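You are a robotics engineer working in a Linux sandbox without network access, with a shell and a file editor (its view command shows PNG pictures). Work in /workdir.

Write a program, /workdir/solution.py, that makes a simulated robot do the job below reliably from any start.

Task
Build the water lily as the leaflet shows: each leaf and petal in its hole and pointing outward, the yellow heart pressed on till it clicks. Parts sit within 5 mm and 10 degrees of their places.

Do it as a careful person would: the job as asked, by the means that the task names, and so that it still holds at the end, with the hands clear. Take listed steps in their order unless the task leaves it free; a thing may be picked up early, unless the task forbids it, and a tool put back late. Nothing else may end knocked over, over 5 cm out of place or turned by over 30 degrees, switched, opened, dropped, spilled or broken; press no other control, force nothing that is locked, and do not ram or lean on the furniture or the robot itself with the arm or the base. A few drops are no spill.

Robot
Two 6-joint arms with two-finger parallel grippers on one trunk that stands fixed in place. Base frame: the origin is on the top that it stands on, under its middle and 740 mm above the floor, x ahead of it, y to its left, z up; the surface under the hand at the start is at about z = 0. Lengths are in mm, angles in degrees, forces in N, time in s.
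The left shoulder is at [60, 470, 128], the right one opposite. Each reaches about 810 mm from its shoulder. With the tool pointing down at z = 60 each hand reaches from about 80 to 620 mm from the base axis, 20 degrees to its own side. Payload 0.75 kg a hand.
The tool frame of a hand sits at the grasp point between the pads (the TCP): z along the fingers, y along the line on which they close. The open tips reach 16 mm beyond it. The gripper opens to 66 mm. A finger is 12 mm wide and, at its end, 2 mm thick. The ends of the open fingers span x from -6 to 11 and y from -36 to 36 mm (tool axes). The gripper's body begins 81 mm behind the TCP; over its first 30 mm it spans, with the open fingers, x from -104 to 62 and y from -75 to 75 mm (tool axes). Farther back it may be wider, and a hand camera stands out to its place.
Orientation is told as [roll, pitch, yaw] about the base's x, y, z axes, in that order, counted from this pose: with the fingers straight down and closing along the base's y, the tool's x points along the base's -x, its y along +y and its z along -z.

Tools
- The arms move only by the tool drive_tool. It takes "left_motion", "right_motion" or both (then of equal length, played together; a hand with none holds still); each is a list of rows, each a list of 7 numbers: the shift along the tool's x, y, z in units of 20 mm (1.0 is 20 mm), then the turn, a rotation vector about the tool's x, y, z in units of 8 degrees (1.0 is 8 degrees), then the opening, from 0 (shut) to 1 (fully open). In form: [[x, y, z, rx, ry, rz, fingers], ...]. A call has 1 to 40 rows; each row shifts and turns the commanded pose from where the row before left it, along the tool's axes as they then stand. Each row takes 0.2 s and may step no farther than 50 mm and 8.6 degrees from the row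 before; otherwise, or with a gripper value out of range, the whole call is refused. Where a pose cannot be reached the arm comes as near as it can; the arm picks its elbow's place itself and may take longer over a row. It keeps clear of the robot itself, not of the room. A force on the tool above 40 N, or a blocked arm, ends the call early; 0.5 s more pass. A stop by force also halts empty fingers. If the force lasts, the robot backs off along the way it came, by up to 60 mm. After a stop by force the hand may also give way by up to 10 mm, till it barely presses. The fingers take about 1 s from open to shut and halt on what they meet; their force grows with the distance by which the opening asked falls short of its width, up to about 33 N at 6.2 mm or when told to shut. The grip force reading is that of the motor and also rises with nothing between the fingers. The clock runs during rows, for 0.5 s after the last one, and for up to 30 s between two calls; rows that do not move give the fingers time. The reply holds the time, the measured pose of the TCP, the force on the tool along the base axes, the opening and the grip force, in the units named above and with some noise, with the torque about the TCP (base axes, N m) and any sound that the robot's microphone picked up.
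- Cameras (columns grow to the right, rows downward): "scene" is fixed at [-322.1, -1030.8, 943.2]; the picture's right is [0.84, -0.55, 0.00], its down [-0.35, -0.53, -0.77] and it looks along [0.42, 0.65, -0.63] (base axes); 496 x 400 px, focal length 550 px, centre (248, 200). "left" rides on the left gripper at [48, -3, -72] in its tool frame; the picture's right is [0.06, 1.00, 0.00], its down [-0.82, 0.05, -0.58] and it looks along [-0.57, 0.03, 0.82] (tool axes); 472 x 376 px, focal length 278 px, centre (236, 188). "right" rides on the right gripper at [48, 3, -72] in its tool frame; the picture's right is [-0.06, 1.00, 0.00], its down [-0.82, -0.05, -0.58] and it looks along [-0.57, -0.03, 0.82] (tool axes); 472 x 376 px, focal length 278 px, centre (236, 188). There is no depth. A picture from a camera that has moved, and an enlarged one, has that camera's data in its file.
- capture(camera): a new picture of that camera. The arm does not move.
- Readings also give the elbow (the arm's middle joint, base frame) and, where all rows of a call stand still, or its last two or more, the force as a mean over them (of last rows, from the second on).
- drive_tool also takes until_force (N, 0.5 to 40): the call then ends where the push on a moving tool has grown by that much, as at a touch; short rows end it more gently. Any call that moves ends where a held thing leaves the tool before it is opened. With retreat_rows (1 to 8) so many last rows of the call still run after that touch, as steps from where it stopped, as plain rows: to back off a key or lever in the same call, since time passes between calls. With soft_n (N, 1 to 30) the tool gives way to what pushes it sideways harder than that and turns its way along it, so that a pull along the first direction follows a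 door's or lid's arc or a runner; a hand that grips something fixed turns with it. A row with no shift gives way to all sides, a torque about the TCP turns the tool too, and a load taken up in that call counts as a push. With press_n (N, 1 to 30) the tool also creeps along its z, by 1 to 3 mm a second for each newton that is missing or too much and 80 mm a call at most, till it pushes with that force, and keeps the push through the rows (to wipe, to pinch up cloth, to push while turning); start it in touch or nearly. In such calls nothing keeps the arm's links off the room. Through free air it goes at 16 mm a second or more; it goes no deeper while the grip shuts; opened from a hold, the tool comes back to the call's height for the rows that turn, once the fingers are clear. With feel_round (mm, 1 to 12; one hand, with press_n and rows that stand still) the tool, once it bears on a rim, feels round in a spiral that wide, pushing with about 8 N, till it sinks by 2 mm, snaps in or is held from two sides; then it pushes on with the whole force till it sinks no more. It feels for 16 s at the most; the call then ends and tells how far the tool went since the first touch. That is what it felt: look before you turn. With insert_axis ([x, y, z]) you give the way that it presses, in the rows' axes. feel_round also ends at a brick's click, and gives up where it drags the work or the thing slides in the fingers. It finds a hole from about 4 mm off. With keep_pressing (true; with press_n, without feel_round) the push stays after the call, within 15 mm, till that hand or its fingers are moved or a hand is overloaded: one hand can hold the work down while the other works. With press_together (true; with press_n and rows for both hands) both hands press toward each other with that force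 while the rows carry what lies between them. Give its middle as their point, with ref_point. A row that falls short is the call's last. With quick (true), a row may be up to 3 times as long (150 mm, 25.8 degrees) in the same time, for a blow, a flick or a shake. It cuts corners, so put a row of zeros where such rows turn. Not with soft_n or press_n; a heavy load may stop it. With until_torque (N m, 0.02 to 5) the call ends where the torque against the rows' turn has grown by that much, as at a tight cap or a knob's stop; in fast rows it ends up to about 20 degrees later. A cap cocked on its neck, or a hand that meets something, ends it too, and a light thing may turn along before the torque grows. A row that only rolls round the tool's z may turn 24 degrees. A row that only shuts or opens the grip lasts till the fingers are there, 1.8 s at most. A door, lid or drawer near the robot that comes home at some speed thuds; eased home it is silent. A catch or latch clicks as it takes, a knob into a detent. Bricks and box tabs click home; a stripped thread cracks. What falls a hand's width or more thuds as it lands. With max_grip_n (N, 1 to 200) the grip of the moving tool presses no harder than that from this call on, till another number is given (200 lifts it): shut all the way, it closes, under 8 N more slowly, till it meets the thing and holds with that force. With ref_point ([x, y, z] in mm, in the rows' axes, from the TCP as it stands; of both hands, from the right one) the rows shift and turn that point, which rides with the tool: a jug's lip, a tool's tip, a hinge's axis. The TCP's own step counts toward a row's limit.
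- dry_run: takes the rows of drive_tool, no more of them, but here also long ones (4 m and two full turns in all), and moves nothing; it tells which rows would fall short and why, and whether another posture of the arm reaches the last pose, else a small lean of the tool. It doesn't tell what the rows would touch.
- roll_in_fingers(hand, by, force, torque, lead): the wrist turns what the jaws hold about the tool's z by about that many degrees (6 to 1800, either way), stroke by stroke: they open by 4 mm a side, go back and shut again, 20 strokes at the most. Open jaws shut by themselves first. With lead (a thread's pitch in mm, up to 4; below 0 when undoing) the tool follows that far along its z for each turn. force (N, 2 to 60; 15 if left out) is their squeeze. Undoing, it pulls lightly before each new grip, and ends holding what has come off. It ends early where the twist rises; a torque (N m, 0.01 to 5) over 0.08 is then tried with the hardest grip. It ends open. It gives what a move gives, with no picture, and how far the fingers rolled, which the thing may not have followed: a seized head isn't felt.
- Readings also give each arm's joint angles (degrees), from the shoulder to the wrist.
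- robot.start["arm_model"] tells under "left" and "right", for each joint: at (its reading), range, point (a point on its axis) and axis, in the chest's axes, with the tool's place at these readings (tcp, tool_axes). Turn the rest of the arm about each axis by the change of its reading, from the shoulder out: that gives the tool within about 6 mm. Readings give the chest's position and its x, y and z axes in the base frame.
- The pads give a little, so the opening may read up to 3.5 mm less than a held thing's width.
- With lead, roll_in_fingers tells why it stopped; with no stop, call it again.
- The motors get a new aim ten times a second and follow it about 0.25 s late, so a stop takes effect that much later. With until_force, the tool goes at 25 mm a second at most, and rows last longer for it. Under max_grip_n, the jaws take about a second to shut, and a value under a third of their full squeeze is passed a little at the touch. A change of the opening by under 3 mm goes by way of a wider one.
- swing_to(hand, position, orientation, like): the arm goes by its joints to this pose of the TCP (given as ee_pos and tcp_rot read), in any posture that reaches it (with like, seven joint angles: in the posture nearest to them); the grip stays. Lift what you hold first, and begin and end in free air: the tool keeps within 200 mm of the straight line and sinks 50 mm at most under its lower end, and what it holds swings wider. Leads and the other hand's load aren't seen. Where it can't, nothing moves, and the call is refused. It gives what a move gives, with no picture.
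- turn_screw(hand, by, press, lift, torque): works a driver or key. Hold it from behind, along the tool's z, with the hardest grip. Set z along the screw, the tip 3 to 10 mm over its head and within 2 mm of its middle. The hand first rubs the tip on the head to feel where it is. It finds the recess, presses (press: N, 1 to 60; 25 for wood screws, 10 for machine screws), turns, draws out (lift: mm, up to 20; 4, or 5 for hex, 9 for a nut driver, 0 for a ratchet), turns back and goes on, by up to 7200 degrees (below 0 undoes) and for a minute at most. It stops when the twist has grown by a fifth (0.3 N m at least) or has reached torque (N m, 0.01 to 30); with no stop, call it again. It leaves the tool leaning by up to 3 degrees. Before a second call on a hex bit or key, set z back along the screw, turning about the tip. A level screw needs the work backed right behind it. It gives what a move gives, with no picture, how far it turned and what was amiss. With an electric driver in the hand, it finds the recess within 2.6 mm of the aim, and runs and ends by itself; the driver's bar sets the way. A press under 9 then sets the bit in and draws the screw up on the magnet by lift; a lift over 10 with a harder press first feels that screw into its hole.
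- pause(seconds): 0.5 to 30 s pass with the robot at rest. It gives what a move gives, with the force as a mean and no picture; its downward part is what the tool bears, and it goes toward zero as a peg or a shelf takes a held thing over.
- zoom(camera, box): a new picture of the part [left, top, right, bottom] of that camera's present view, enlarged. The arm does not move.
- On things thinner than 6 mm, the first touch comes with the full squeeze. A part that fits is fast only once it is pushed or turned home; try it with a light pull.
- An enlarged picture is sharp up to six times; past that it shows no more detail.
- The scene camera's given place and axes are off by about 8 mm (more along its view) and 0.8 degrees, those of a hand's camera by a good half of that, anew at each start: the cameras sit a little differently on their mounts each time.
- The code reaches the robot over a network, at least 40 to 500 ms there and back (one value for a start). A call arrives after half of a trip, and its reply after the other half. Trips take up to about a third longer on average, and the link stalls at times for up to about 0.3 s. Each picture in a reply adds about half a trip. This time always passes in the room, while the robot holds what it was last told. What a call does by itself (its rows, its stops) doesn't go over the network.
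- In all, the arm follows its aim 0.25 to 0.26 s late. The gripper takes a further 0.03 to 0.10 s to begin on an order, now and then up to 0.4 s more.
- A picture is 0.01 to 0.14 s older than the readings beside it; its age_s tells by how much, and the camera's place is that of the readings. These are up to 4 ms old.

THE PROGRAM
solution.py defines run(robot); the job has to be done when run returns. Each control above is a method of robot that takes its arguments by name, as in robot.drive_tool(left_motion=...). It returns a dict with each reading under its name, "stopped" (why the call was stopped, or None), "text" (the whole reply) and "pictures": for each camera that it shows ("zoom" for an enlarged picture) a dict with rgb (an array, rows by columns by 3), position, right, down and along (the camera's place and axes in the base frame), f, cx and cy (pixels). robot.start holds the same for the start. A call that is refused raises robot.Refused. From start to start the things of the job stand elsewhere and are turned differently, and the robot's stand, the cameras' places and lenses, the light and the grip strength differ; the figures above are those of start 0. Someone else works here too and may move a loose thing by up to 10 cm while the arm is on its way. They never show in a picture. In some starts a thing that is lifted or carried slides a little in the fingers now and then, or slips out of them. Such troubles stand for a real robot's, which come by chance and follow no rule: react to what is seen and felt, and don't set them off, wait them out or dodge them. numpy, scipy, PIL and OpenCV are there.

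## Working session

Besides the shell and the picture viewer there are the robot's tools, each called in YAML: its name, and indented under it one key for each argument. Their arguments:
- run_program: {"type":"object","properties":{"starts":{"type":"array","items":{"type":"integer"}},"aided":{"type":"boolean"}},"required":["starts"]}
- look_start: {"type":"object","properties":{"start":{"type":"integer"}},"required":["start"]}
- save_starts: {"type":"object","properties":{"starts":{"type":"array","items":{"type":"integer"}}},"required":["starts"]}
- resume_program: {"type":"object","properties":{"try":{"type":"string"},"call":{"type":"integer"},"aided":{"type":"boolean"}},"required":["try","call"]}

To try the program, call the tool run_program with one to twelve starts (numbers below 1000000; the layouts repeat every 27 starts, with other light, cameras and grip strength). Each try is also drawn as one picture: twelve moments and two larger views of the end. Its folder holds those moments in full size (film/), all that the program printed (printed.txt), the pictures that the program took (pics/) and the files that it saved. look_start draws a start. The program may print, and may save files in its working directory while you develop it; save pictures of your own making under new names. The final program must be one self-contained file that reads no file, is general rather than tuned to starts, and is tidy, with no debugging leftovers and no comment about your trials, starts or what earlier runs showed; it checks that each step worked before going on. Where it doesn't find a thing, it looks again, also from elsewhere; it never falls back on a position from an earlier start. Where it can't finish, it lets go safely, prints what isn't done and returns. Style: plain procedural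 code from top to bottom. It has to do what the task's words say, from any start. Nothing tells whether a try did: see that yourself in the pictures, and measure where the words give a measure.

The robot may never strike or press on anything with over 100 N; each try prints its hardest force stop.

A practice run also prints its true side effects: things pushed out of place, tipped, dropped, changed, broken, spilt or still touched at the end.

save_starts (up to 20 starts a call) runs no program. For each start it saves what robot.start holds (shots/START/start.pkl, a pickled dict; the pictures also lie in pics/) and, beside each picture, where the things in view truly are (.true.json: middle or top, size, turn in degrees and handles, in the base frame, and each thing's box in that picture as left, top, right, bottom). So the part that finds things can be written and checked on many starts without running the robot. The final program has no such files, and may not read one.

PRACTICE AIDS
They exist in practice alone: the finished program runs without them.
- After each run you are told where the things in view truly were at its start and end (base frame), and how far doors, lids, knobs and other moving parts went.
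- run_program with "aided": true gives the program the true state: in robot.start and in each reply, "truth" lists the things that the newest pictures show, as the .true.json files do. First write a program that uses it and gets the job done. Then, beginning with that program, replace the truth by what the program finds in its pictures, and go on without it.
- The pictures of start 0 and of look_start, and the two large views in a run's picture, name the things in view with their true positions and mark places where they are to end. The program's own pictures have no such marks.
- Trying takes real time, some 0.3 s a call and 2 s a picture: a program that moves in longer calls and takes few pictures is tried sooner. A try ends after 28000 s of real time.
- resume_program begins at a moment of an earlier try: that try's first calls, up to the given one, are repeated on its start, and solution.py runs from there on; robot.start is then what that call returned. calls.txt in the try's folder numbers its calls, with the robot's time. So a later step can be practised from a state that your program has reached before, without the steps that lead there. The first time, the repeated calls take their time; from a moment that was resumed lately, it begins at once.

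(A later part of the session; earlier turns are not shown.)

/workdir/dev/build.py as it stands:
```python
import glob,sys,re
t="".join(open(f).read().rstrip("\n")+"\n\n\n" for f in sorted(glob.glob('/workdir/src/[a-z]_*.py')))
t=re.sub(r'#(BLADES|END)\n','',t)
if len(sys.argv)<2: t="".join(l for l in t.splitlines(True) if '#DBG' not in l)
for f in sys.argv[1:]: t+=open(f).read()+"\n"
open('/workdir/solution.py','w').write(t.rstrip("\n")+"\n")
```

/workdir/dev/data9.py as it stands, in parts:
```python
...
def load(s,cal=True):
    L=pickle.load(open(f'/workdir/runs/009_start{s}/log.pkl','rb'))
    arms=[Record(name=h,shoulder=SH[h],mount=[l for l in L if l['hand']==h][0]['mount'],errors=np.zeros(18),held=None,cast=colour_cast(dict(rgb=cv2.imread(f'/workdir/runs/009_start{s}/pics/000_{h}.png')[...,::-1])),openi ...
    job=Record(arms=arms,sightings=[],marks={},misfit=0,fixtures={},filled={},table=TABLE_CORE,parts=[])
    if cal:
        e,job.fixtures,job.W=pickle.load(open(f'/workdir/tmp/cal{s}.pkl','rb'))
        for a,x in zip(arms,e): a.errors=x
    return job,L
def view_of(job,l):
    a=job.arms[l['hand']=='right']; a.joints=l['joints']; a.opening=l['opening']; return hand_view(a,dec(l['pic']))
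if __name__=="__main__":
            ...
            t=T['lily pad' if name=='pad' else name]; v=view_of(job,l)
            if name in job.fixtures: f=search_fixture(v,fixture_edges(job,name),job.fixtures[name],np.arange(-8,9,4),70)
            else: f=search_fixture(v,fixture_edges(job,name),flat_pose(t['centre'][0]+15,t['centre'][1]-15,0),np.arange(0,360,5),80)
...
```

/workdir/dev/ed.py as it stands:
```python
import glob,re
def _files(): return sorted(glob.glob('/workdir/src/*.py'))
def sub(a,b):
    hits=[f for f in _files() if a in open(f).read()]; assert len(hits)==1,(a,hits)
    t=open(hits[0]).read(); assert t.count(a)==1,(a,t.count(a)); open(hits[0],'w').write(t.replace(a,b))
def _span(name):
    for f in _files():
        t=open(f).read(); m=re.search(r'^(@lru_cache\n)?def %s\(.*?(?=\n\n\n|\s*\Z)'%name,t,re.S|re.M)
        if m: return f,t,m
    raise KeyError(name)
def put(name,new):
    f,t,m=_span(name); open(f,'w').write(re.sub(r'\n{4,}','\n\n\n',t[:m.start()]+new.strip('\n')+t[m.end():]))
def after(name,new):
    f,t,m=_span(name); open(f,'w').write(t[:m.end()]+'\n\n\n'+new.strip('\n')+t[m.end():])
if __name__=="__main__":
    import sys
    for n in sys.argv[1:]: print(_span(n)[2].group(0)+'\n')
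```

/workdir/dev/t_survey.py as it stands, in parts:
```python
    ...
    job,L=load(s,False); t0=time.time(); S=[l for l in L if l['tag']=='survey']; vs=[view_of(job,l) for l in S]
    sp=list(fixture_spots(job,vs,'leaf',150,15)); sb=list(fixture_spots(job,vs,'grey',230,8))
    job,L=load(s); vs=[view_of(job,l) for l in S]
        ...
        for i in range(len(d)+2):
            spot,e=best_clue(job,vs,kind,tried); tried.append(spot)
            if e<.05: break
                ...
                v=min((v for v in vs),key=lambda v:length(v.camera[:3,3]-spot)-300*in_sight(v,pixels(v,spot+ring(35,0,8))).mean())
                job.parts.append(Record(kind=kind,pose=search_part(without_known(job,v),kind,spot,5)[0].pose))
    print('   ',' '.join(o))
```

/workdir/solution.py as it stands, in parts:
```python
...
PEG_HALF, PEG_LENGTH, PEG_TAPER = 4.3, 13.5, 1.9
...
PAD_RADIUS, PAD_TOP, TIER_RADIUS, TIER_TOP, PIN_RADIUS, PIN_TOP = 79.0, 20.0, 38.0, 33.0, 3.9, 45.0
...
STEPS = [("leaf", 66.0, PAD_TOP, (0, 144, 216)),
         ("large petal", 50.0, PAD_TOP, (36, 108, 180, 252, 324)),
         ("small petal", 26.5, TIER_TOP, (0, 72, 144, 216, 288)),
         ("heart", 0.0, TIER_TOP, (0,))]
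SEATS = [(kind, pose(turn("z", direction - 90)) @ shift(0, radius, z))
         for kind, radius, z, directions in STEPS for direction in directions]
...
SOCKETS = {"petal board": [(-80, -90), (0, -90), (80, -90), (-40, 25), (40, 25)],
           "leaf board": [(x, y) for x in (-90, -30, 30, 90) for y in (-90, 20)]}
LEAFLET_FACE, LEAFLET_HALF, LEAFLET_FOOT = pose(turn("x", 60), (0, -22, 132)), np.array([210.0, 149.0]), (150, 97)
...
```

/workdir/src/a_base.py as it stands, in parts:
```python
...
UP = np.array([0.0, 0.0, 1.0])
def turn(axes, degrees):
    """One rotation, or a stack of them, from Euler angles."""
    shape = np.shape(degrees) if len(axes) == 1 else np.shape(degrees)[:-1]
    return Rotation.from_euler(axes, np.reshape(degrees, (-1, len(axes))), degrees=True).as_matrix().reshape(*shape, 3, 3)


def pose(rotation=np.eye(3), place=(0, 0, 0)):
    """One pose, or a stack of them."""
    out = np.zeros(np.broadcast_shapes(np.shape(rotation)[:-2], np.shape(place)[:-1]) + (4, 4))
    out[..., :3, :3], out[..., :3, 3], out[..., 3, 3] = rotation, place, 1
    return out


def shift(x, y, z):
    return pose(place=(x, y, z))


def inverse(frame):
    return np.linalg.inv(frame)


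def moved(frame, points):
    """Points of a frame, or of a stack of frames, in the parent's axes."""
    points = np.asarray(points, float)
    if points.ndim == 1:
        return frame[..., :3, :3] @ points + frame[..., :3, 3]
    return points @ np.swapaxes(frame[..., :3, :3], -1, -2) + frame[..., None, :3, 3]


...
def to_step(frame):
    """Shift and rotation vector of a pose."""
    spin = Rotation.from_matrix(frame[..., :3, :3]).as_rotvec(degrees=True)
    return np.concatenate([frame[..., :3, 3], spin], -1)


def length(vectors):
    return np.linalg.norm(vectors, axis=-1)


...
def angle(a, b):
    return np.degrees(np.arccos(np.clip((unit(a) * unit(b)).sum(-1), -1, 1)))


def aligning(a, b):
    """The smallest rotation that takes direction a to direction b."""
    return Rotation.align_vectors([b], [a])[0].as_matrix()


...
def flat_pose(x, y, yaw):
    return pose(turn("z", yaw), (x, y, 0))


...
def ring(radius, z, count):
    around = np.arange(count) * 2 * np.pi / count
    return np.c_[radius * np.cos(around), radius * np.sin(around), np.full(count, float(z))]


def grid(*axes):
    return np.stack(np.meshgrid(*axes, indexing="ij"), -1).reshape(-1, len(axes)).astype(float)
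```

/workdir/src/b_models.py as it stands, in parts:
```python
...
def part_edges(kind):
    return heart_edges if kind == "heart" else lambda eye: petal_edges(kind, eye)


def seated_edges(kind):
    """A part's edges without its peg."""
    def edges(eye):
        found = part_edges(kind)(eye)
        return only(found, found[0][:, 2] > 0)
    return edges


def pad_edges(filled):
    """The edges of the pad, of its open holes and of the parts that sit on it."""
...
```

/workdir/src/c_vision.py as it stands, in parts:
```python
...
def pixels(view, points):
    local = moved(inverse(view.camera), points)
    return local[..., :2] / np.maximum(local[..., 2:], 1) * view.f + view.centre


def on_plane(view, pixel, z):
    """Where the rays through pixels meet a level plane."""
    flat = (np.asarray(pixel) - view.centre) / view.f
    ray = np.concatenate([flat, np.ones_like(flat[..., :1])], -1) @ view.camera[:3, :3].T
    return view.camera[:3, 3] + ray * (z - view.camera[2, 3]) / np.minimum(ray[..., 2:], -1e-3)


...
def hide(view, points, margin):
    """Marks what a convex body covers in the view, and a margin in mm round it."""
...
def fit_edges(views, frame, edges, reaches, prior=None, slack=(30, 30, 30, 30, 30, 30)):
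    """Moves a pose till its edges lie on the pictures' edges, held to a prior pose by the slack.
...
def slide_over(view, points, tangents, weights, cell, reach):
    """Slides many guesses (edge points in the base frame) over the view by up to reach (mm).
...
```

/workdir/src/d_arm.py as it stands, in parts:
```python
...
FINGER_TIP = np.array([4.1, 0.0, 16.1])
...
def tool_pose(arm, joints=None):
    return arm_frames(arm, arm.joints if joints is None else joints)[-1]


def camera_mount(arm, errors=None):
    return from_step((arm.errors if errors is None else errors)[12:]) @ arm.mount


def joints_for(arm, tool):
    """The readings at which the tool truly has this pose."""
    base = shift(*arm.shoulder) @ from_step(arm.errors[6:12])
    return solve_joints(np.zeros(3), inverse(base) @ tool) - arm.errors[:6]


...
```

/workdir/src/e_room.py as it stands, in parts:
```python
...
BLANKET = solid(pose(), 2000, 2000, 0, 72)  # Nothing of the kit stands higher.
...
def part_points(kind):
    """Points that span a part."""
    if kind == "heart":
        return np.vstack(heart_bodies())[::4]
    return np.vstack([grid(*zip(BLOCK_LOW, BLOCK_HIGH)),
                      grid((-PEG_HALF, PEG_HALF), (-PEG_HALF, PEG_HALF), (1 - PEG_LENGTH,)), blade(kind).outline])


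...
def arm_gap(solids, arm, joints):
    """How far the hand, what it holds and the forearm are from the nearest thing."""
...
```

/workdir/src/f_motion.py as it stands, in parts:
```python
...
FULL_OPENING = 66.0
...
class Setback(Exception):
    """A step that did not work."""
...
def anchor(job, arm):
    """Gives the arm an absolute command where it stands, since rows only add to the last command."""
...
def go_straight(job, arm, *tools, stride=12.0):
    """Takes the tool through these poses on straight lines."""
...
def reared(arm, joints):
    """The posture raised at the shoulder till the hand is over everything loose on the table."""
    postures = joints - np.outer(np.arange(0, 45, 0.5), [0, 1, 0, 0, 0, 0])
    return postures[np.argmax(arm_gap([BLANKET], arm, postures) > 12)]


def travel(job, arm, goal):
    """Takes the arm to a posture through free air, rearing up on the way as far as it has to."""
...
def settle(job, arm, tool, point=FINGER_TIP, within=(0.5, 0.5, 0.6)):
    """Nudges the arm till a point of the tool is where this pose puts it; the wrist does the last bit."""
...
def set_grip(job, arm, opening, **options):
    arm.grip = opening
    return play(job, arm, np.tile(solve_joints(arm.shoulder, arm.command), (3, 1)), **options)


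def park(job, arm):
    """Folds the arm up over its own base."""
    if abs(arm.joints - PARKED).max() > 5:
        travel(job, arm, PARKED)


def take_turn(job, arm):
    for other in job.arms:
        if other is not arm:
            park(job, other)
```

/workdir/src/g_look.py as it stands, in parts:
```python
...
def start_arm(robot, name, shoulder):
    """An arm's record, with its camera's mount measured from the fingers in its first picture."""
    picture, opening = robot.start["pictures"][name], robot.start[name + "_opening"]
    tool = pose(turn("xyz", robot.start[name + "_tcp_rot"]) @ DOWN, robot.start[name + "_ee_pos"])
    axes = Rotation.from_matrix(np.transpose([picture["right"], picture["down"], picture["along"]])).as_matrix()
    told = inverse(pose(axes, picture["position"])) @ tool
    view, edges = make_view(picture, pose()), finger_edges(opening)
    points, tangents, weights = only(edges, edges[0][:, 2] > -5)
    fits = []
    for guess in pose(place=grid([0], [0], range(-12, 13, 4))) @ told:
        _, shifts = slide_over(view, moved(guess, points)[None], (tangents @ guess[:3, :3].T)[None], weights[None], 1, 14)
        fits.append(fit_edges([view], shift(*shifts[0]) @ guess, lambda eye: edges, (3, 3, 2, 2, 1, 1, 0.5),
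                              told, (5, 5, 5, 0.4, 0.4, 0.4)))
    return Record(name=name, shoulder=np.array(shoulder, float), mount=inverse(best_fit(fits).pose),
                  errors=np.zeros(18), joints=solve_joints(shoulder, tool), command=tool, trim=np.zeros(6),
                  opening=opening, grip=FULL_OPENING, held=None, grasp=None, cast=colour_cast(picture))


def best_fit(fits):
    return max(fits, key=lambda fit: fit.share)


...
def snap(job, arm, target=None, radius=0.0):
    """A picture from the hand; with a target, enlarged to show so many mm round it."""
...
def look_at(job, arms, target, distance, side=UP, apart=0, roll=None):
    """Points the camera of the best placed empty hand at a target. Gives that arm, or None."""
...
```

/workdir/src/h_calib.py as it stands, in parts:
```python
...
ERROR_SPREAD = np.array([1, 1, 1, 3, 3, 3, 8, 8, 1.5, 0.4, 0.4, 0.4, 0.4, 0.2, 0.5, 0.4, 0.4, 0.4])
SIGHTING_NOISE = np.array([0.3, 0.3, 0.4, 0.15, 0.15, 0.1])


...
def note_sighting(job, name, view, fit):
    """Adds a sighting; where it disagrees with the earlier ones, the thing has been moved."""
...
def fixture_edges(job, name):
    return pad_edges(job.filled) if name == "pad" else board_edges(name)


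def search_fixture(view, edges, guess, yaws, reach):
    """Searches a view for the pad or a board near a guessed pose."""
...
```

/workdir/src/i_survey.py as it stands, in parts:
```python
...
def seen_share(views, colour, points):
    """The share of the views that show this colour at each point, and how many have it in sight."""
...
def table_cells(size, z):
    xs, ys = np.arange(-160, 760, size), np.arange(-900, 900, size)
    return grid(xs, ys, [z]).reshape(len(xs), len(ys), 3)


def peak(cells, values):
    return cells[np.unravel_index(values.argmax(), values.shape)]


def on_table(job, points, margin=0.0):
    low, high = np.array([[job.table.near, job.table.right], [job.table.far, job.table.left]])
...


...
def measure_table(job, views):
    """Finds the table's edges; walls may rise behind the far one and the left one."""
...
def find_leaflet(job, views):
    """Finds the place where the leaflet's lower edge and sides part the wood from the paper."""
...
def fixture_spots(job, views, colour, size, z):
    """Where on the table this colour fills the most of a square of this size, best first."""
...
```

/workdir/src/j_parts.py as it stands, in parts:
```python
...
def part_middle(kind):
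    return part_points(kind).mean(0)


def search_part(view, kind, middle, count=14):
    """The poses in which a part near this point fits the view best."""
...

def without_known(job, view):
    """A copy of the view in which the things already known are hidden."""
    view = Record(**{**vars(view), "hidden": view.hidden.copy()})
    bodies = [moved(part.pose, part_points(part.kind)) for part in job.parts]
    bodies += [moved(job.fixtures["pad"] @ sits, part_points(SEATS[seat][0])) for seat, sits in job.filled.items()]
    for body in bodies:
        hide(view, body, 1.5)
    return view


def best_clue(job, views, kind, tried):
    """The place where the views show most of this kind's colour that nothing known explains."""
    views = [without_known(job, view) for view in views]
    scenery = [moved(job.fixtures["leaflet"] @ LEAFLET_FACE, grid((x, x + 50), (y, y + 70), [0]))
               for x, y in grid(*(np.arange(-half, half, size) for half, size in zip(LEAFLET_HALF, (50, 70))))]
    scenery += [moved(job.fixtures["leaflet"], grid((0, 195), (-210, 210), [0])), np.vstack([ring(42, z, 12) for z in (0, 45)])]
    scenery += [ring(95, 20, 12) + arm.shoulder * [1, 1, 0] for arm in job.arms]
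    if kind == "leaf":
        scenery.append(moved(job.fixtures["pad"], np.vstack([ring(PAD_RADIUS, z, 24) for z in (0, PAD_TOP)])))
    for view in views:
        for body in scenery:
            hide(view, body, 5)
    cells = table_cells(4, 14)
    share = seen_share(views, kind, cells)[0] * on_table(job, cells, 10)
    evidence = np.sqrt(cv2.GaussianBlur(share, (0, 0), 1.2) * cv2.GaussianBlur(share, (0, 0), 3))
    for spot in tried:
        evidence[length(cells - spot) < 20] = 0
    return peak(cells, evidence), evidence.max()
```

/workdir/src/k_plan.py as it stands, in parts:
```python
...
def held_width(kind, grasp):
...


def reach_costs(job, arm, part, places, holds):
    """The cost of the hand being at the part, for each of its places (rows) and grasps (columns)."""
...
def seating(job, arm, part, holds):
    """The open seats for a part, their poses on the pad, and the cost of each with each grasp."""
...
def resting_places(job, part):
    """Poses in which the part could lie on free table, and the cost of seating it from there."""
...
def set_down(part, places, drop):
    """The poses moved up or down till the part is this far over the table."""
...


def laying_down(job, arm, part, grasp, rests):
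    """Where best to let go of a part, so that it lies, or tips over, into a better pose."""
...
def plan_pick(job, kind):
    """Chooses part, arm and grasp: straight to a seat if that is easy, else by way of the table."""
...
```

```bash
cd /workdir/dev; python - <<'EOF'
from ed import *
after('search_fixture','''
def sight_fixture(job, view, names, guess, yaws, reach):
    """Searches a view for one of these fixtures and notes it. Tells whether one was found."""
    view, fits = without_loose(job, view), {}
    for name in names:
        edges = fixture_edges(job, name)
        fits[name] = search_fixture(view, edges, guess, yaws, reach)
        if name == "pad" and np.ptp(yaws) > 72:
            fits[name] = max((fit_edges([view], frame, edges, (1, 1, 0.5)) for frame in
                              fits[name].pose @ pose(turn("z", range(0, 360, 72)))), key=lambda fit: (fit.share - 0.5) * fit.amount)
    name = max(names, key=lambda name: fits[name].share)
    trace(job, "sight " + name, [view], fits[name], fixture_edges(job, name))  #DBG
    if fits[name].share < 0.68 or fits[name].amount < 50:
        return False
    note_sighting(job, name, view, fits[name])
    return True


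def calibrate(job):
    """Lets each arm see the pad and the nearest board from several postures."""
    for arm in sorted(job.arms, key=lambda arm: -arm.joints[1]):
        board = min(job.marks, key=lambda name: length(job.fixtures[name][:3, 3] - arm.shoulder) + 999 * (name == "pad"))
        for name, roll, side in ((board, -120, 0), ("pad", -100, 90), ("pad", 0, 200),
                                 (board, 10, 120), (board, 120, 240), ("pad", 110, 300)):
            if look_at(job, [arm], job.fixtures[name][:3, 3], 220, turn("ZY", [side, 22]) @ UP, roll=roll):
                view = snap(job, arm)
                for yaws, reach in ((range(-8, 9, 4), 70), (ANY_YAW, 110)):
                    if sight_fixture(job, view, [name], job.fixtures[name], yaws, reach):
                        break
''')
sub('SIGHTING_NOISE = np.array([0.3, 0.3, 0.4, 0.15, 0.15, 0.1])','SIGHTING_NOISE = np.array([0.3, 0.3, 0.4, 0.15, 0.15, 0.1])\nANY_YAW = range(0, 360, 4)')
after('hide','''
def without(view, bodies, margin=1.5):
    """A copy of the view in which these convex bodies are hidden."""
    view = Record(**{**vars(view), "hidden": view.hidden.copy()})
    for body in bodies:
        hide(view, body, margin)
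    return view
''')
after('hand_view','''
def without_loose(job, view, but=None):
    return without(view, [moved(part.pose, part_points(part.kind)) for part in job.parts if part is not but])
''')
put('without_known','''
def without_known(job, view):
    return without(without_loose(job, view),
                   [moved(job.fixtures["pad"] @ sits, part_points(SEATS[seat][0])) for seat, sits in job.filled.items()])
''')
put('best_clue','''
def best_clue(job, views, kind, tried):
    """The place where the views show most of this kind's colour that nothing known explains, or None."""
    scenery = [moved(job.fixtures["leaflet"] @ LEAFLET_FACE, grid((x, x + 50), (y, y + 70), [0]))
               for x, y in grid(*(np.arange(-half, half, size) for half, size in zip(LEAFLET_HALF, (50, 70))))]
    scenery += [moved(job.fixtures["leaflet"], grid((0, 195), (-210, 210), [0])), np.vstack([ring(42, z, 12) for z in (0, 45)])]
    scenery += [ring(95, 20, 12) + arm.shoulder * [1, 1, 0] for arm in job.arms]
    if kind == "leaf":
        scenery.append(moved(job.fixtures["pad"], np.vstack([ring(PAD_RADIUS, z, 24) for z in (0, PAD_TOP)])))
    cells = table_cells(4, 14)
    share = seen_share([without(without_known(job, view), scenery, 5) for view in views], kind, cells)[0]
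    share *= on_table(job, cells, 10) * np.exp(-length(cells) / 1200)
    evidence = np.sqrt(cv2.GaussianBlur(share, (0, 0), 1.2) * cv2.GaussianBlur(share, (0, 0), 3))
    for spot in tried:
        evidence[length(cells - spot) < 30] = 0
    return peak(cells, evidence) if evidence.max() > 0.03 else None


def block_colour(views, kind, frame):
    """How much of a part's block, or of the heart's stem, shows the part's colour."""
    return seen_share(views, kind, moved(frame, grid((-4, 0, 4), (-4, 0, 4), (3, 7, 12))))[0].mean()


def inspect(job, kind, spot):
    """Looks at a spot from two sides, and adds the part that lies there to the known ones."""
    views, guesses, arms, side, apart = [], [], job.arms, UP, 0
    while len(views) < 2:
        arm = look_at(job, arms, spot, 200, side, apart)
        if not arm:
            return
        views.append(without_known(job, snap(job, arm, spot, 70)))
        guesses += search_part(views[-1], kind, spot)[:3]
        fit = best_fit(fit_edges(views, guess.pose, part_edges(kind), (4, 3, 3, 2, 2, 1, 1, 0.6, 0.6)) for guess in guesses)
        trace(job, f"inspect {kind} colour {block_colour(views, kind, fit.pose):.2f}", views, fit, part_edges(kind))  #DBG
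        if max(fit.share, guesses[0].share * (len(views) == 1)) < 0.45:
            return
        spot = moved(fit.pose, part_middle(kind))
        spot = on_plane(views[-1], pixels(views[-1], spot), np.clip(spot[2], 10, 50))
        arms, side, apart = [arm], views[-1].camera[:3, 3] - spot, 38
    if fit.amount > 40 and -5 < moved(fit.pose, part_points(kind))[:, 2].min() < 60:
        job.parts.append(Record(kind=kind, pose=fit.pose))


def missing(job, kind):
    """How many parts of a kind are neither seated nor known to lie somewhere."""
    return (sum(seat not in job.filled and SEATS[seat][0] == kind for seat in range(len(SEATS)))
            - sum(part.kind == kind for part in job.parts))


def find_parts(job, views):
    """Follows up the views' clues to the missing parts."""
    for kind in ("large petal", "leaf", "heart", "small petal"):
        tried = []
        for _ in range(missing(job, kind) + 5):
            spot = best_clue(job, views, kind, tried) if missing(job, kind) > 0 else None
            if spot is None:
                break
            tried.append(spot)
            inspect(job, kind, spot)
''')
after('fixture_spots','''
def find_fixtures(job, views, names, colour, size, z):
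    """Looks closer at the places where the views show the colour of the pad or of the boards."""
    before = len(job.sightings)
    for spot in fixture_spots(job, views, colour, size, z):
        names = [name for name in names if all(s.mark is not job.marks.get(name) for s in job.sightings[before:])]
        for distance in (330, 260):
            arm = names and look_at(job, job.arms, spot, distance)
            if not arm:
                break
            view = snap(job, arm)
            near = min(fixture_spots(job, [view], colour, size, z), key=lambda other: length(other - spot), default=spot)
            if sight_fixture(job, view, names, flat_pose(*near[:2], 0), ANY_YAW, 60):
                break
    return len(job.sightings) > before


def map_table(job):
    """Finds the pad, the boards, the leaflet and the table's edges. Gives views of the whole table."""
    views = survey(job)
    if not find_fixtures(job, views, ["pad"], "leaf", 150, 15):
        raise Setback("the pad is not to be seen")
    find_fixtures(job, views, list(SOCKETS), "grey", 230, 8)
    calibrate(job)
    for view in views:
        view.camera = tool_pose(view.arm, view.joints) @ camera_mount(view.arm)
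    measure_table(job, views)
    find_leaflet(job, views)
    return views
''')
EOF
cat > ../src/l_handle.py <<'EOF'
# ---------------------------------------------------------------- picking up and putting down

def refit(view, frame, edges, reach, slack):
    """Fits a thing that should be within reach (mm) of this pose."""
    points, tangents, weights = edges(moved(inverse(frame), view.camera[:3, 3]))
    _, shifts = slide_over(view, moved(frame, points)[None], (tangents @ frame[:3, :3].T)[None], weights[None], 1, reach)
    return best_fit(fit_edges([view], start, edges, reaches, frame, slack) for start in (frame, shift(*shifts[0]) @ frame)
                    for reaches in ((4, 3, 3, 2, 2, 1, 1, 0.5, 0.5), (1.5, 1.5, 1, 1, 0.5, 0.5)))


def forget(job, part):
    job.parts = [other for other in job.parts if other is not part]
    job.lost = part.pose[:3, 3]


def check_part(job, arm, part, reach, slack):
    """Updates a loose part's pose from a new picture."""
    view = without_loose(job, snap(job, arm, moved(part.pose, part_middle(part.kind)), 55), part)
    fit = refit(view, part.pose, part_edges(part.kind), reach, slack)
    trace(job, "check part", [view], fit, part_edges(part.kind), part.pose)  #DBG
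    if fit.share < 0.4:
        forget(job, part)
        raise Setback(f"a {part.kind} is no longer where it was")
    part.pose = fit.pose


def check_hold(job, arm):
    """Measures how the part sits in the fingers."""
    part, tool = arm.held, tool_pose(arm)
    part.pose = tool @ arm.grasp
    if not holding(arm):
        raise Setback(f"a {part.kind} is not in the fingers")
    view = snap(job, arm, moved(part.pose, part_middle(part.kind) / 2), 45)
    pivot = tool @ shift(*FINGER_TIP)
    fit = best_fit(refit(view, pivot @ pose(turn("y", slip)) @ inverse(pivot) @ part.pose, part_edges(part.kind), 6,
                         (2, 2, 2, *(1 + 4 * abs(arm.grasp[1, :3])))) for slip in (0, -8, 8))
    trace(job, "check hold", [view], fit, part_edges(part.kind), part.pose)  #DBG
    if fit.share > 0.4:
        part.pose, arm.grasp = fit.pose, inverse(tool) @ fit.pose


def holding(arm):
    return bool(arm.held) and -4.5 < arm.opening - held_width(arm.held.kind, inverse(arm.grasp)) < 5


def pick(job, arm, part, grasp):
    """Takes up a part, looking at it twice on the way down."""
    back = grasp @ shift(0, 0, -STAND_OFF)
    take_turn(job, arm)
    arm.grip = FULL_OPENING
    travel(job, arm, reared(arm, joints_for(arm, part.pose @ back)))
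    check_part(job, arm, part, 10, (2, 2, 2, 1.5, 1.5, 1.5))
    arm.grip = held_width(part.kind, grasp) + 2 * FINGER_ROOM
    travel(job, arm, joints_for(arm, part.pose @ back))
    check_part(job, arm, part, 5, (1, 1, 1, 1, 1, 1))
    set_grip(job, arm, held_width(part.kind, grasp) + FINGER_ROOM)
    go_straight(job, arm, part.pose @ grasp, stride=6)
    settle(job, arm, part.pose @ grasp, within=(0.8, 0.8, 1.0))
    held = inverse(tool_pose(arm)) @ part.pose
    trace(job, f"grasp miss {to_step(held @ grasp).round(1)}")  #DBG
    if length(moved(held @ grasp, FINGER_TIP) - FINGER_TIP) > 3.5:
        raise Setback(f"the fingers did not get round a {part.kind}")
    set_grip(job, arm, 0)
    arm.held, arm.grasp = part, shift(*(held @ grasp)[:3, 3] * [1, 0, 1]) @ inverse(grasp)
    if not holding(arm):
        raise Setback(f"the fingers missed a {part.kind}")
    go_straight(job, arm, shift(0, 0, STAND_OFF) @ tool_pose(arm), stride=8)
    travel(job, arm, reared(arm, arm.joints))


def let_go(job, arm):
    """Opens the fingers a little and takes the hand up and away."""
    if arm.held:
        set_grip(job, arm, max(held_width(arm.held.kind, inverse(arm.grasp)), arm.opening) + FINGER_ROOM)
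        arm.held.pose, arm.held = tool_pose(arm) @ arm.grasp, None
    if arm_gap([BLANKET], arm, arm.joints) < 0:
        go_straight(job, arm, tool_pose(arm) @ shift(0, 0, -STAND_OFF), stride=8)
        travel(job, arm, reared(arm, arm.joints))


def lay_down(job, arm, place):
    """Puts the held part on the table, to take it up again in a better way."""
    part, tool = arm.held, place @ inverse(arm.grasp)
    travel(job, arm, joints_for(arm, shift(0, 0, STAND_OFF) @ tool))
    go_straight(job, arm, tool, stride=6)
    let_go(job, arm)
    forget(job, part)
    inspect(job, part.kind, np.r_[moved(place, part_middle(part.kind))[:2], 12])


# ---------------------------------------------------------------- seating a part

def check_pad(job, arm, slack):
    """The pad's pose as this arm sees it from where it is; None if it is not where it was."""
    if arm.held:
        arm.held.pose = tool_pose(arm) @ arm.grasp
    view = without_loose(job, snap(job, arm))
    fit = refit(view, job.fixtures["pad"], pad_edges(job.filled), 5, slack)
    trace(job, "check pad", [view], fit, pad_edges(job.filled), job.fixtures["pad"])  #DBG
    return fit.pose if fit.share > 0.55 or fit.amount < 5 else None


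def find_pad(job):
    """Finds the pad again with an empty hand."""
    arm = look_at(job, job.arms, job.fixtures["pad"][:3, 3], 280)
    if not (arm and sight_fixture(job, snap(job, arm), ["pad"], job.fixtures["pad"], ANY_YAW, 110)
            or find_fixtures(job, survey(job), ["pad"], "leaf", 150, 15)):
        raise Setback("the pad is not to be seen")


def insert(job, arm, seat, frame):
    """Brings the held part over its seat and lowers it in."""
    part = arm.held
    depth = PIN_TOP - TIER_TOP if part.kind == "heart" else PEG_LENGTH
    foot = np.zeros(3) if part.kind == "heart" else -depth * UP
    travel(job, arm, reared(arm, joints_for(arm, shift(0, 0, 30) @ job.fixtures["pad"] @ frame @ inverse(arm.grasp))))
    pad = check_pad(job, arm, (2, 2, 1, 0.3, 0.3, 0.7))
    if pad is None:
        return find_pad(job)
    travel(job, arm, joints_for(arm, shift(0, 0, depth + 18) @ pad @ frame @ inverse(arm.grasp)))
    for offset in np.vstack([np.zeros((2, 3)), ring(1.5, 0, 5)]):
        go_straight(job, arm, shift(0, 0, depth + 6) @ pad @ frame @ inverse(arm.grasp), stride=6)
        check_hold(job, arm)
        pad = check_pad(job, arm, (2, 2, 1, 0.3, 0.3, 0.7))
        if pad is None:
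            return find_pad(job)
        home, point = shift(*offset) @ pad @ frame @ inverse(arm.grasp), moved(arm.grasp, foot)
        settle(job, arm, shift(0, 0, depth + 2) @ home, point, (0.35, 0.35, 0.8))
        for height in (depth - 3, -1):
            trace(job, f"peg at {(moved(tool_pose(arm), point) - moved(home, point)).round(1)} {to_step(inverse(pad @ frame) @ tool_pose(arm) @ arm.grasp)[3:].round(1)}")  #DBG
            go_straight(job, arm, shift(0, 0, height) @ home, stride=2.5)
        trace(job, f"peg ends {(moved(tool_pose(arm), point) - moved(home, point)).round(1)}")  #DBG
        if moved(tool_pose(arm), point)[2] - moved(home, point)[2] < depth - 6:
            check_hold(job, arm)  #DBG
            let_go(job, arm)
            forget(job, part)
            job.filled[seat] = frame
            return check_seats(job, [arm], [seat])
    raise Setback(f"a {part.kind} did not go into its place")


def check_seats(job, arms, seats):
    """Looks whether these parts sit in their places; one that does not counts as loose again."""
    middle = moved(job.fixtures["pad"], np.mean([SEATS[seat][1][:3, 3] for seat in seats], 0) / 2)
    arm = look_at(job, arms, middle, 190)
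    view = snap(job, arm)
    fit = refit(without_loose(job, view), job.fixtures["pad"], pad_edges(job.filled), 12, (5, 5, 5, 2, 2, 4))
    trace(job, "pad after", [view], fit, pad_edges(job.filled), job.fixtures["pad"])  #DBG
    if fit.share > 0.6:
        note_sighting(job, "pad", view, fit)
    for seat in seats:
        kind, frame = SEATS[seat]
        sits = refit(view, fit.pose @ frame, seated_edges(kind), 3, (0.5, 0.5, 4, 2, 2, 2))
        trace(job, f"seated {seat}", [view], sits, seated_edges(kind), fit.pose @ frame)  #DBG
        if sits.share < 0.4:
            del job.filled[seat]


def deliver(job, arm):
    """Seats the held part, or lays it down if it cannot be seated the way it is held."""
    take_turn(job, arm)
    travel(job, arm, reared(arm, arm.joints))
    check_hold(job, arm)
    part, grasp = arm.held, inverse(arm.grasp)
    options = seating(job, arm, part, grasp[None])
    best = options.costs.argmin()
    trace(job, f"deliver seat {options.seats[best]} cost {options.costs.min():.1f}")  #DBG
    if options.costs.min() + 2 * job.setbacks > RELAY_COST:
        relay = laying_down(job, arm, part, grasp, resting_places(job, part))
        if relay.cost + RELAY_COST < options.costs.min() + 2 * job.setbacks:
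            trace(job, f"lay down {relay.cost:.1f} {relay.pose[:3, 3].round()}")  #DBG
            return lay_down(job, arm, relay.pose)
    if np.isinf(options.costs.min()):
        raise Setback(f"there is no way to put down the {part.kind}")
    insert(job, arm, options.seats[best], options.frames[best])
EOF
cat > ../src/z_run.py <<'EOF'
# ---------------------------------------------------------------- the job

def next_move(job):
    """Does the next thing that the lily needs. Tells whether anything was left to do."""
    kinds = [kind for seat, (kind, _) in enumerate(SEATS) if seat not in job.filled]
    if "leaflet" not in job.fixtures:
        find_parts(job, map_table(job))
    elif not kinds:
        return False
    elif any(arm.held for arm in job.arms):
        deliver(job, next(arm for arm in job.arms if arm.held))
    elif job.lost is not None and missing(job, kinds[0]) > 0:
        spot, job.lost = job.lost, None
        find_parts(job, survey(job, spot[:2], (140, 140), 320))
    elif not any(part.kind == kinds[0] for part in job.parts):
        find_parts(job, survey(job, distance=job.dice.uniform(260, 350)))
        if not any(part.kind == kinds[0] for part in job.parts):
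            raise Setback(f"no {kinds[0]} is to be seen")
    else:
        job.lost = None
        plan = plan_pick(job, kinds[0])
        trace(job, f"PICK {kinds[0]} {plan.arm.name} {plan.part.pose[:3, 3].round()} cost {plan.cost:.1f} lean {angle(plan.grasp[:3, 2], -UP):.0f} camera side {plan.grasp[1, 0]:.1f}")  #DBG
        pick(job, plan.arm, plan.part, plan.grasp)
    return True


def recover(job):
    """Gets the hands back into free air after a setback."""
    for arm in job.arms:
        part = arm.held
        if not holding(arm):
            let_go(job, arm)
            if part:
                forget(job, part)


def run(robot):
    job = Record(robot=robot, arms=[start_arm(robot, "left", (60, 470, 128)), start_arm(robot, "right", (60, -470, 128))],
                 table=TABLE_CORE, fixtures={}, marks={}, sightings=[], misfit=0.0, parts=[], filled={}, lost=None,
                 setbacks=0, dice=np.random.default_rng(0))
    for arm in job.arms:
        anchor(job, arm)
    for _ in range(70):
        count = len(job.filled)
        try:
            recover(job)
            if not next_move(job):
                break
        except Setback as setback:
            print(f"Setback: {setback}.")
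            job.setbacks += 1
        if len(job.filled) > count:
            job.setbacks = 0
        if job.setbacks > 4:
            break
    for arm in job.arms:
        park(job, arm)
    print("Not done:", [SEATS[seat][0] for seat in range(len(SEATS)) if seat not in job.filled])
EOF
cat > x_dbg.py <<'EOF'
import pickle,time,builtins,traceback
_L=[]; _T=[]; _S=Record(t=0,n=0,t0=time.time(),c0=time.process_time(),calls=[])
np.set_printoptions(precision=1,suppress=True,linewidth=200)
def trace(job,tag,views=(),fit=None,edges=None,prior=None):
    s=f"{len(_L)} c{_S.n} t{_S.t:.0f} {tag}"
    if fit is not None: s+=f" {fit.share:.2f}/{fit.amount:.0f} "+(str(to_step(inverse(prior)@fit.pose)) if prior is not None else f"{fit.pose[:3,3].round()} tilt {angle(fit.pose[:3,2],UP):.0f}")
    _T.append(" ".join(s.split())); V=[]
    for v in views:
        P=[pixels(v,moved(T,edges(moved(inverse(T),v.camera[:3,3]))[0])).astype(np.float32) for T in ([fit.pose]+([prior] if prior is not None else []))] if fit else []
        V.append(dict(pic=v.pic,camera=v.camera,hidden=cv2.imencode(".png",v.hidden)[1],P=P,hand=v.arm.name,joints=v.joints))
    _L.append(dict(text=_T[-1],views=V,fit=fit,prior=prior,fixtures=dict(job.fixtures),filled=dict(job.filled),table=job.table,parts=[Record(**vars(p)) for p in job.parts],arms=[Record(**{**vars(a),"trim":a.trim.copy(),"held":a.held and Record(**vars(a.held))}) for a in job.arms],misfit=job.misfit))
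def print(*a):
    _T.append("## "+" ".join(map(str,a))); builtins.print(*a)
_hv=hand_view
def hand_view(arm,picture):
    v=_hv(arm,picture); v.pic=dict(picture,rgb=cv2.imencode(".png",picture["rgb"])[1]); return v
_sv=survey
def survey(job,*a,**k):
    V=_sv(job,*a,**k); trace(job,f"survey {len(V)}",V); return V
class _Spy:
    def __init__(s,r): s.r=r; s.start=r.start; s.Refused=r.Refused
    def __getattr__(s,n):
        def f(**k):
            o=getattr(s.r,n)(**k); _S.n+=1; _S.t=o.get("time_s",_S.t); _S.calls.append((n,k,{a:b for a,b in o.items() if a not in("pictures","truth")}))
            if o.get("stopped") or "sound" in o.get("text",""): _T.append(f"   c{_S.n} stop: {o.get('stopped')} {[l for l in o['text'].splitlines() if 'sound' in l]}")
            return o
        return f
_run=run
def run(robot):
    try: _run(_Spy(robot))
    except Exception: _T.append(traceback.format_exc()); raise
    finally:
        _T.append(f"real {time.time()-_S.t0:.0f} cpu {time.process_time()-_S.c0:.0f} sim {_S.t:.0f} calls {_S.n}")
        open("trace.txt","w").write("\n".join(_T)+"\n"); pickle.dump(_S.calls,open("replies.pkl","wb"))
        for i in range(0,len(_L),40): pickle.dump(_L[i:i+40],open(f"log{i//40:02d}.pkl","wb"))
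EOF
cat > t_plan.py <<'EOF'
from data9 import *
for s in map(int,sys.argv[1:]):
    job,L=load(s); vs=[view_of(job,l) for l in L if l['tag']=='survey']; measure_table(job,vs); find_leaflet(job,vs)
    job.parts=[Record(kind=k,pose=T) for k,_,T,_,_ in pickle.load(open(f'../tmp/lab{s}.pkl','rb'))]; job.setbacks=0; job.dice=np.random.default_rng(0); print(s)
    for kind,*_ in STEPS:
        for n in range(9):
            if not any(p.kind==kind for p in job.parts): break
            t0=time.time()
            try: p=plan_pick(job,kind)
            except Setback as e: print(e); break
            o=seating(job,p.arm,p.part,p.grasp[None]); c=o.costs.min(); pc=reach_costs(job,p.arm,p.part,p.part.pose[None],p.grasp[None])[0,0]
            print(' ',kind[:3],p.arm.name[0],p.part.pose[:2,3].round(),'tilt%.0f cost%.1f pick%.1f seat%.1f lean%.0f cam%.0f'%(angle(p.part.pose[:3,2],UP),p.cost,pc,c,angle(p.grasp[:3,2],-UP),np.sign(p.grasp[1,0])),'%.1fs'%(time.time()-t0),end=' ')
            if p.cost<pc+c-.01:
                r=laying_down(job,p.arm,p.part,p.grasp,resting_places(job,p.part)); up=r.pose[:3,:3]@turn('x',RESTING_TILT[kind])@UP
                print('RELAY',r.pose[:3,3].round(),'tip',angle(up,UP).round()); p.part.pose=set_down(p.part,pose(aligning(up,UP)@r.pose[:3,:3],r.pose[:3,3]),0)
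            else: seat=o.seats[o.costs.argmin()]; print(seat); job.filled[seat]=SEATS[seat][1]; forget(job,p.part)
        job.filled|={i:f for i,(k,f) in enumerate(SEATS) if k==kind}
EOF
python t_plan.py 108 111 114
```

```text
108
  lea r [ 443. -381.] tilt20 cost0.4 pick0.3 seat0.1 lean4 cam-1 0.1s 1
  lea r [ 282. -460.] tilt89 cost19.7 pick2.8 seatinf lean90 cam1 2.2s RELAY [ 126. -257.   22.] tip 30.0
  lea r [ 126. -257.] tilt20 cost0.4 pick0.3 seat0.1 lean4 cam1 0.0s 2
  lar l [126. 187.] tilt39 cost4.5 pick3.6 seat1.0 lean18 cam1 0.1s 6
  lar l [326. 413.] tilt39 cost8.3 pick0.0 seatinf lean37 cam1 2.2s RELAY [102.  -8.  13.] tip 0.0
  lar r [102.  -8.] tilt39 cost1.3 pick0.8 seat0.5 lean12 cam-1 0.1s 3
  lar l [303. 146.] tilt40 cost8.3 pick0.0 seatinf lean37 cam1 2.5s RELAY [102.  -8.  13.] tip 0.0
  lar r [102.  -8.] tilt39 cost1.3 pick0.8 seat0.5 lean12 cam-1 0.1s 4
  lar l [405.  28.] tilt90 cost19.8 pick2.0 seatinf lean90 cam-1 2.4s RELAY [ 153. -183.   21.] tip 30.0
  lar r [ 153. -183.] tilt39 cost1.3 pick0.8 seat0.5 lean12 cam-1 0.0s 5
  sma r [ 203. -363.] tilt53 cost2.5 pick0.8 seat1.7 lean26 cam-1 0.1s 9
  sma r [201. -73.] tilt60 cost3.2 pick0.9 seat2.3 lean31 cam-1 0.0s 12
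  sma r [ 472. -287.] tilt61 cost10.0 pick0.0 seatinf lean61 cam1 2.1s RELAY [201.  -7.  11.] tip 0.0
  sma r [201.  -7.] tilt60 cost3.0 pick2.2 seat0.8 lean16 cam-1 0.0s 10
  hea l [428. 280.] tilt1 cost2.1 pick1.0 seat1.2 lean30 cam-1 0.2s 13
111
  lea r [ 294. -157.] tilt20 cost1.0 pick0.7 seat0.3 lean4 cam-1 0.0s 2
  lar l [459. 344.] tilt39 cost1.4 pick0.8 seat0.5 lean12 cam-1 0.1s 4
  lar l [147. 280.] tilt39 cost1.6 pick0.7 seat0.9 lean17 cam-1 0.1s 7
  lar l [440. 491.] tilt46 cost1.8 pick0.9 seat0.9 lean17 cam-1 0.0s 6
  sma r [ 471. -124.] tilt51 cost2.4 pick0.7 seat1.7 lean26 cam1 0.2s 9
  sma l [186. -61.] tilt60 cost2.9 pick1.7 seat1.2 lean21 cam1 0.1s 12
  sma l [309. 162.] tilt60 cost3.0 pick2.2 seat0.8 lean16 cam-1 0.1s 8
  sma r [ 205. -233.] tilt147 cost31.5 pick4.8 seatinf lean166 cam1 2.8s RELAY [201.  -7.  42.] tip 40.0
  sma l [201.  -7.] tilt60 cost3.7 pick2.2 seat1.5 lean16 cam-1 0.0s 11
  hea l [311. 378.] tilt0 cost0.5 pick0.2 seat0.3 lean15 cam-1 0.2s 13
114
  lea r [ 450. -353.] tilt28 cost0.7 pick0.6 seat0.1 lean4 cam-1 0.0s 2
  lea r [ 504. -198.] tilt174 cost27.8 pick5.4 seatinf lean119 cam-1 1.4s RELAY [153. -75.  48.] tip 40.0
  lea l [153. -75.] tilt20 cost0.4 pick0.3 seat0.1 lean4 cam-1 0.0s 1
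  lar l [168.  82.] tilt39 cost1.3 pick0.8 seat0.5 lean12 cam-1 0.1s 3
  lar l [165. 171.] tilt40 cost1.3 pick0.8 seat0.5 lean12 cam-1 0.0s 5
  lar l [243. 455.] tilt39 cost5.0 pick1.7 seat3.2 lean17 cam1 0.0s 4
  sma l [229. -11.] tilt59 cost3.0 pick1.3 seat1.7 lean26 cam1 0.1s 8
  sma r [ 185. -292.] tilt60 cost9.9 pick0.0 seatinf lean61 cam1 2.2s RELAY [127.   0.  11.] tip 0.0
  sma l [127.   0.] tilt60 cost2.9 pick1.7 seat1.2 lean21 cam1 0.0s 11
  sma r [ 300. -391.] tilt146 cost33.6 pick2.2 seatinf lean171 cam1 2.1s RELAY [226. -32.  47.] tip 50.0
  sma l [226. -32.] tilt60 cost3.0 pick2.2 seat0.8 lean16 cam-1 0.1s 12
  hea l [417. 186.] tilt1 cost0.0 pick0.0 seat0.0 lean0 cam-1 0.3s 13
```

```bash
cd /workdir/dev; python build.py x_dbg.py; timeout 100 python fake.py 1 2>&1 | head -32; python -m pyflakes ../solution.py 2>&1 | head
```

```text
left 6 [355.9 252.7 280.6] [-19.   2.  84. -34.  99. -79.]
left 12 [452.7 555.8 276.6] [-7.  1. 90. 43. 85. 80.]
left 15 [251.6 555.6 270.9] [-12. -26. 117.  40. 105.  89.]
left 20 [ 86.7  78.6 281.8] [-102.   -4.   92.   33.   80.  108.]
left 23 [506.6 138.6 283.3] [-48.  17.  70.  39.  62. 126.]
left 26 [212.6 268.4 271.3] [-77. -23. 110.  31.  94. 111.]
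right 37 [ 350.6 -265.7  265.2] [17. -0. 90. 35. 96. 75.]
right 41 [ 494.5 -558.6  268.8] [-24.   0.  90.  31.  69. 117.]
right 46 [ 81.6 -85.5 266.4] [69. -3. 93. 36. 83. 93.]
right 53 [ 167.7 -595.3  262.7] [-81. -58. 131.  26.  83. 128.]
right 57 [ 488.4 -183.8  265.8] [ 26.   4.  90.  28.  45. 128.]
right 60 [ 221.5 -396.5  263.8] [ 13. -58. 131.  11.  73. 160.]
right 64 [  -1.  -262.2  264.2] [ 90. -50. 129.  19.  69. 146.]
right 70 [ 522.3 -632.6  368.3] [-27.  -0.  76.  23.  60. 146.]
right 75 [217.2  37.6 267.8] [ 68.  11.  76.  16.  59. 151.]
right 77 [215.8  44.  197.8] [ 69.  14.  85.  16.  48. 148.]
left 85 [272.8 329.5 272.7] [ -8. -17. 107. -34. 101. -68.]
left 86 [280.5 325.5 202.8] [ -9. -13. 116. -33.  91. -62.]
left 89 [333.6 111.5 278.6] [-38.  11.  74. -35.  88. -95.]
left 90 [338.7 103.9 208.8] [-38.  14.  83. -35.  79. -90.]
left 94 [150.2 414.3 248.3] [   4.  -51.  127.  -19.  106. -121.]
right 103 [ 313.1 -168.1  254.3] [ 35.  12.  75.  32. 104.  66.]
right 104 [ 319.4 -162.6  184.7] [35. 16. 84. 31. 95. 60.]
right 107 [  77.8 -406.1  244.3] [ 19. -46. 129.  19. 122.  56.]
right 108 [  77.8 -404.4  252.1] [ 20. -46. 127.  19. 123.  57.]
right 111 [ 370.5 -363.5  252.4] [  1.   0.  91.  31. 103.  60.]
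right 112 [ 378.5 -362.   182.6] [  1.   5. 100.  30.  93.  55.]
right 115 [ 121.2 -247.1  250.3] [ 45. -25. 117.  35.  96.  73.]
right 116 [ 119.8 -241.8  180.4] [ 47. -21. 128.  34.  84.  67.]
left 124 [ 81.2 318.  306.1] [ -18.  -51.  125.  -47.  109. -116.]
left 126 [ 76.7 317.7 241.5] [ -16.  -56.  139.  -46.  102. -109.]
left 129 [ 28.2 -13.2 317.6] [ -79.    7.   76.  -41.   73. -131.]
python3.13: No module named pyflakes
```

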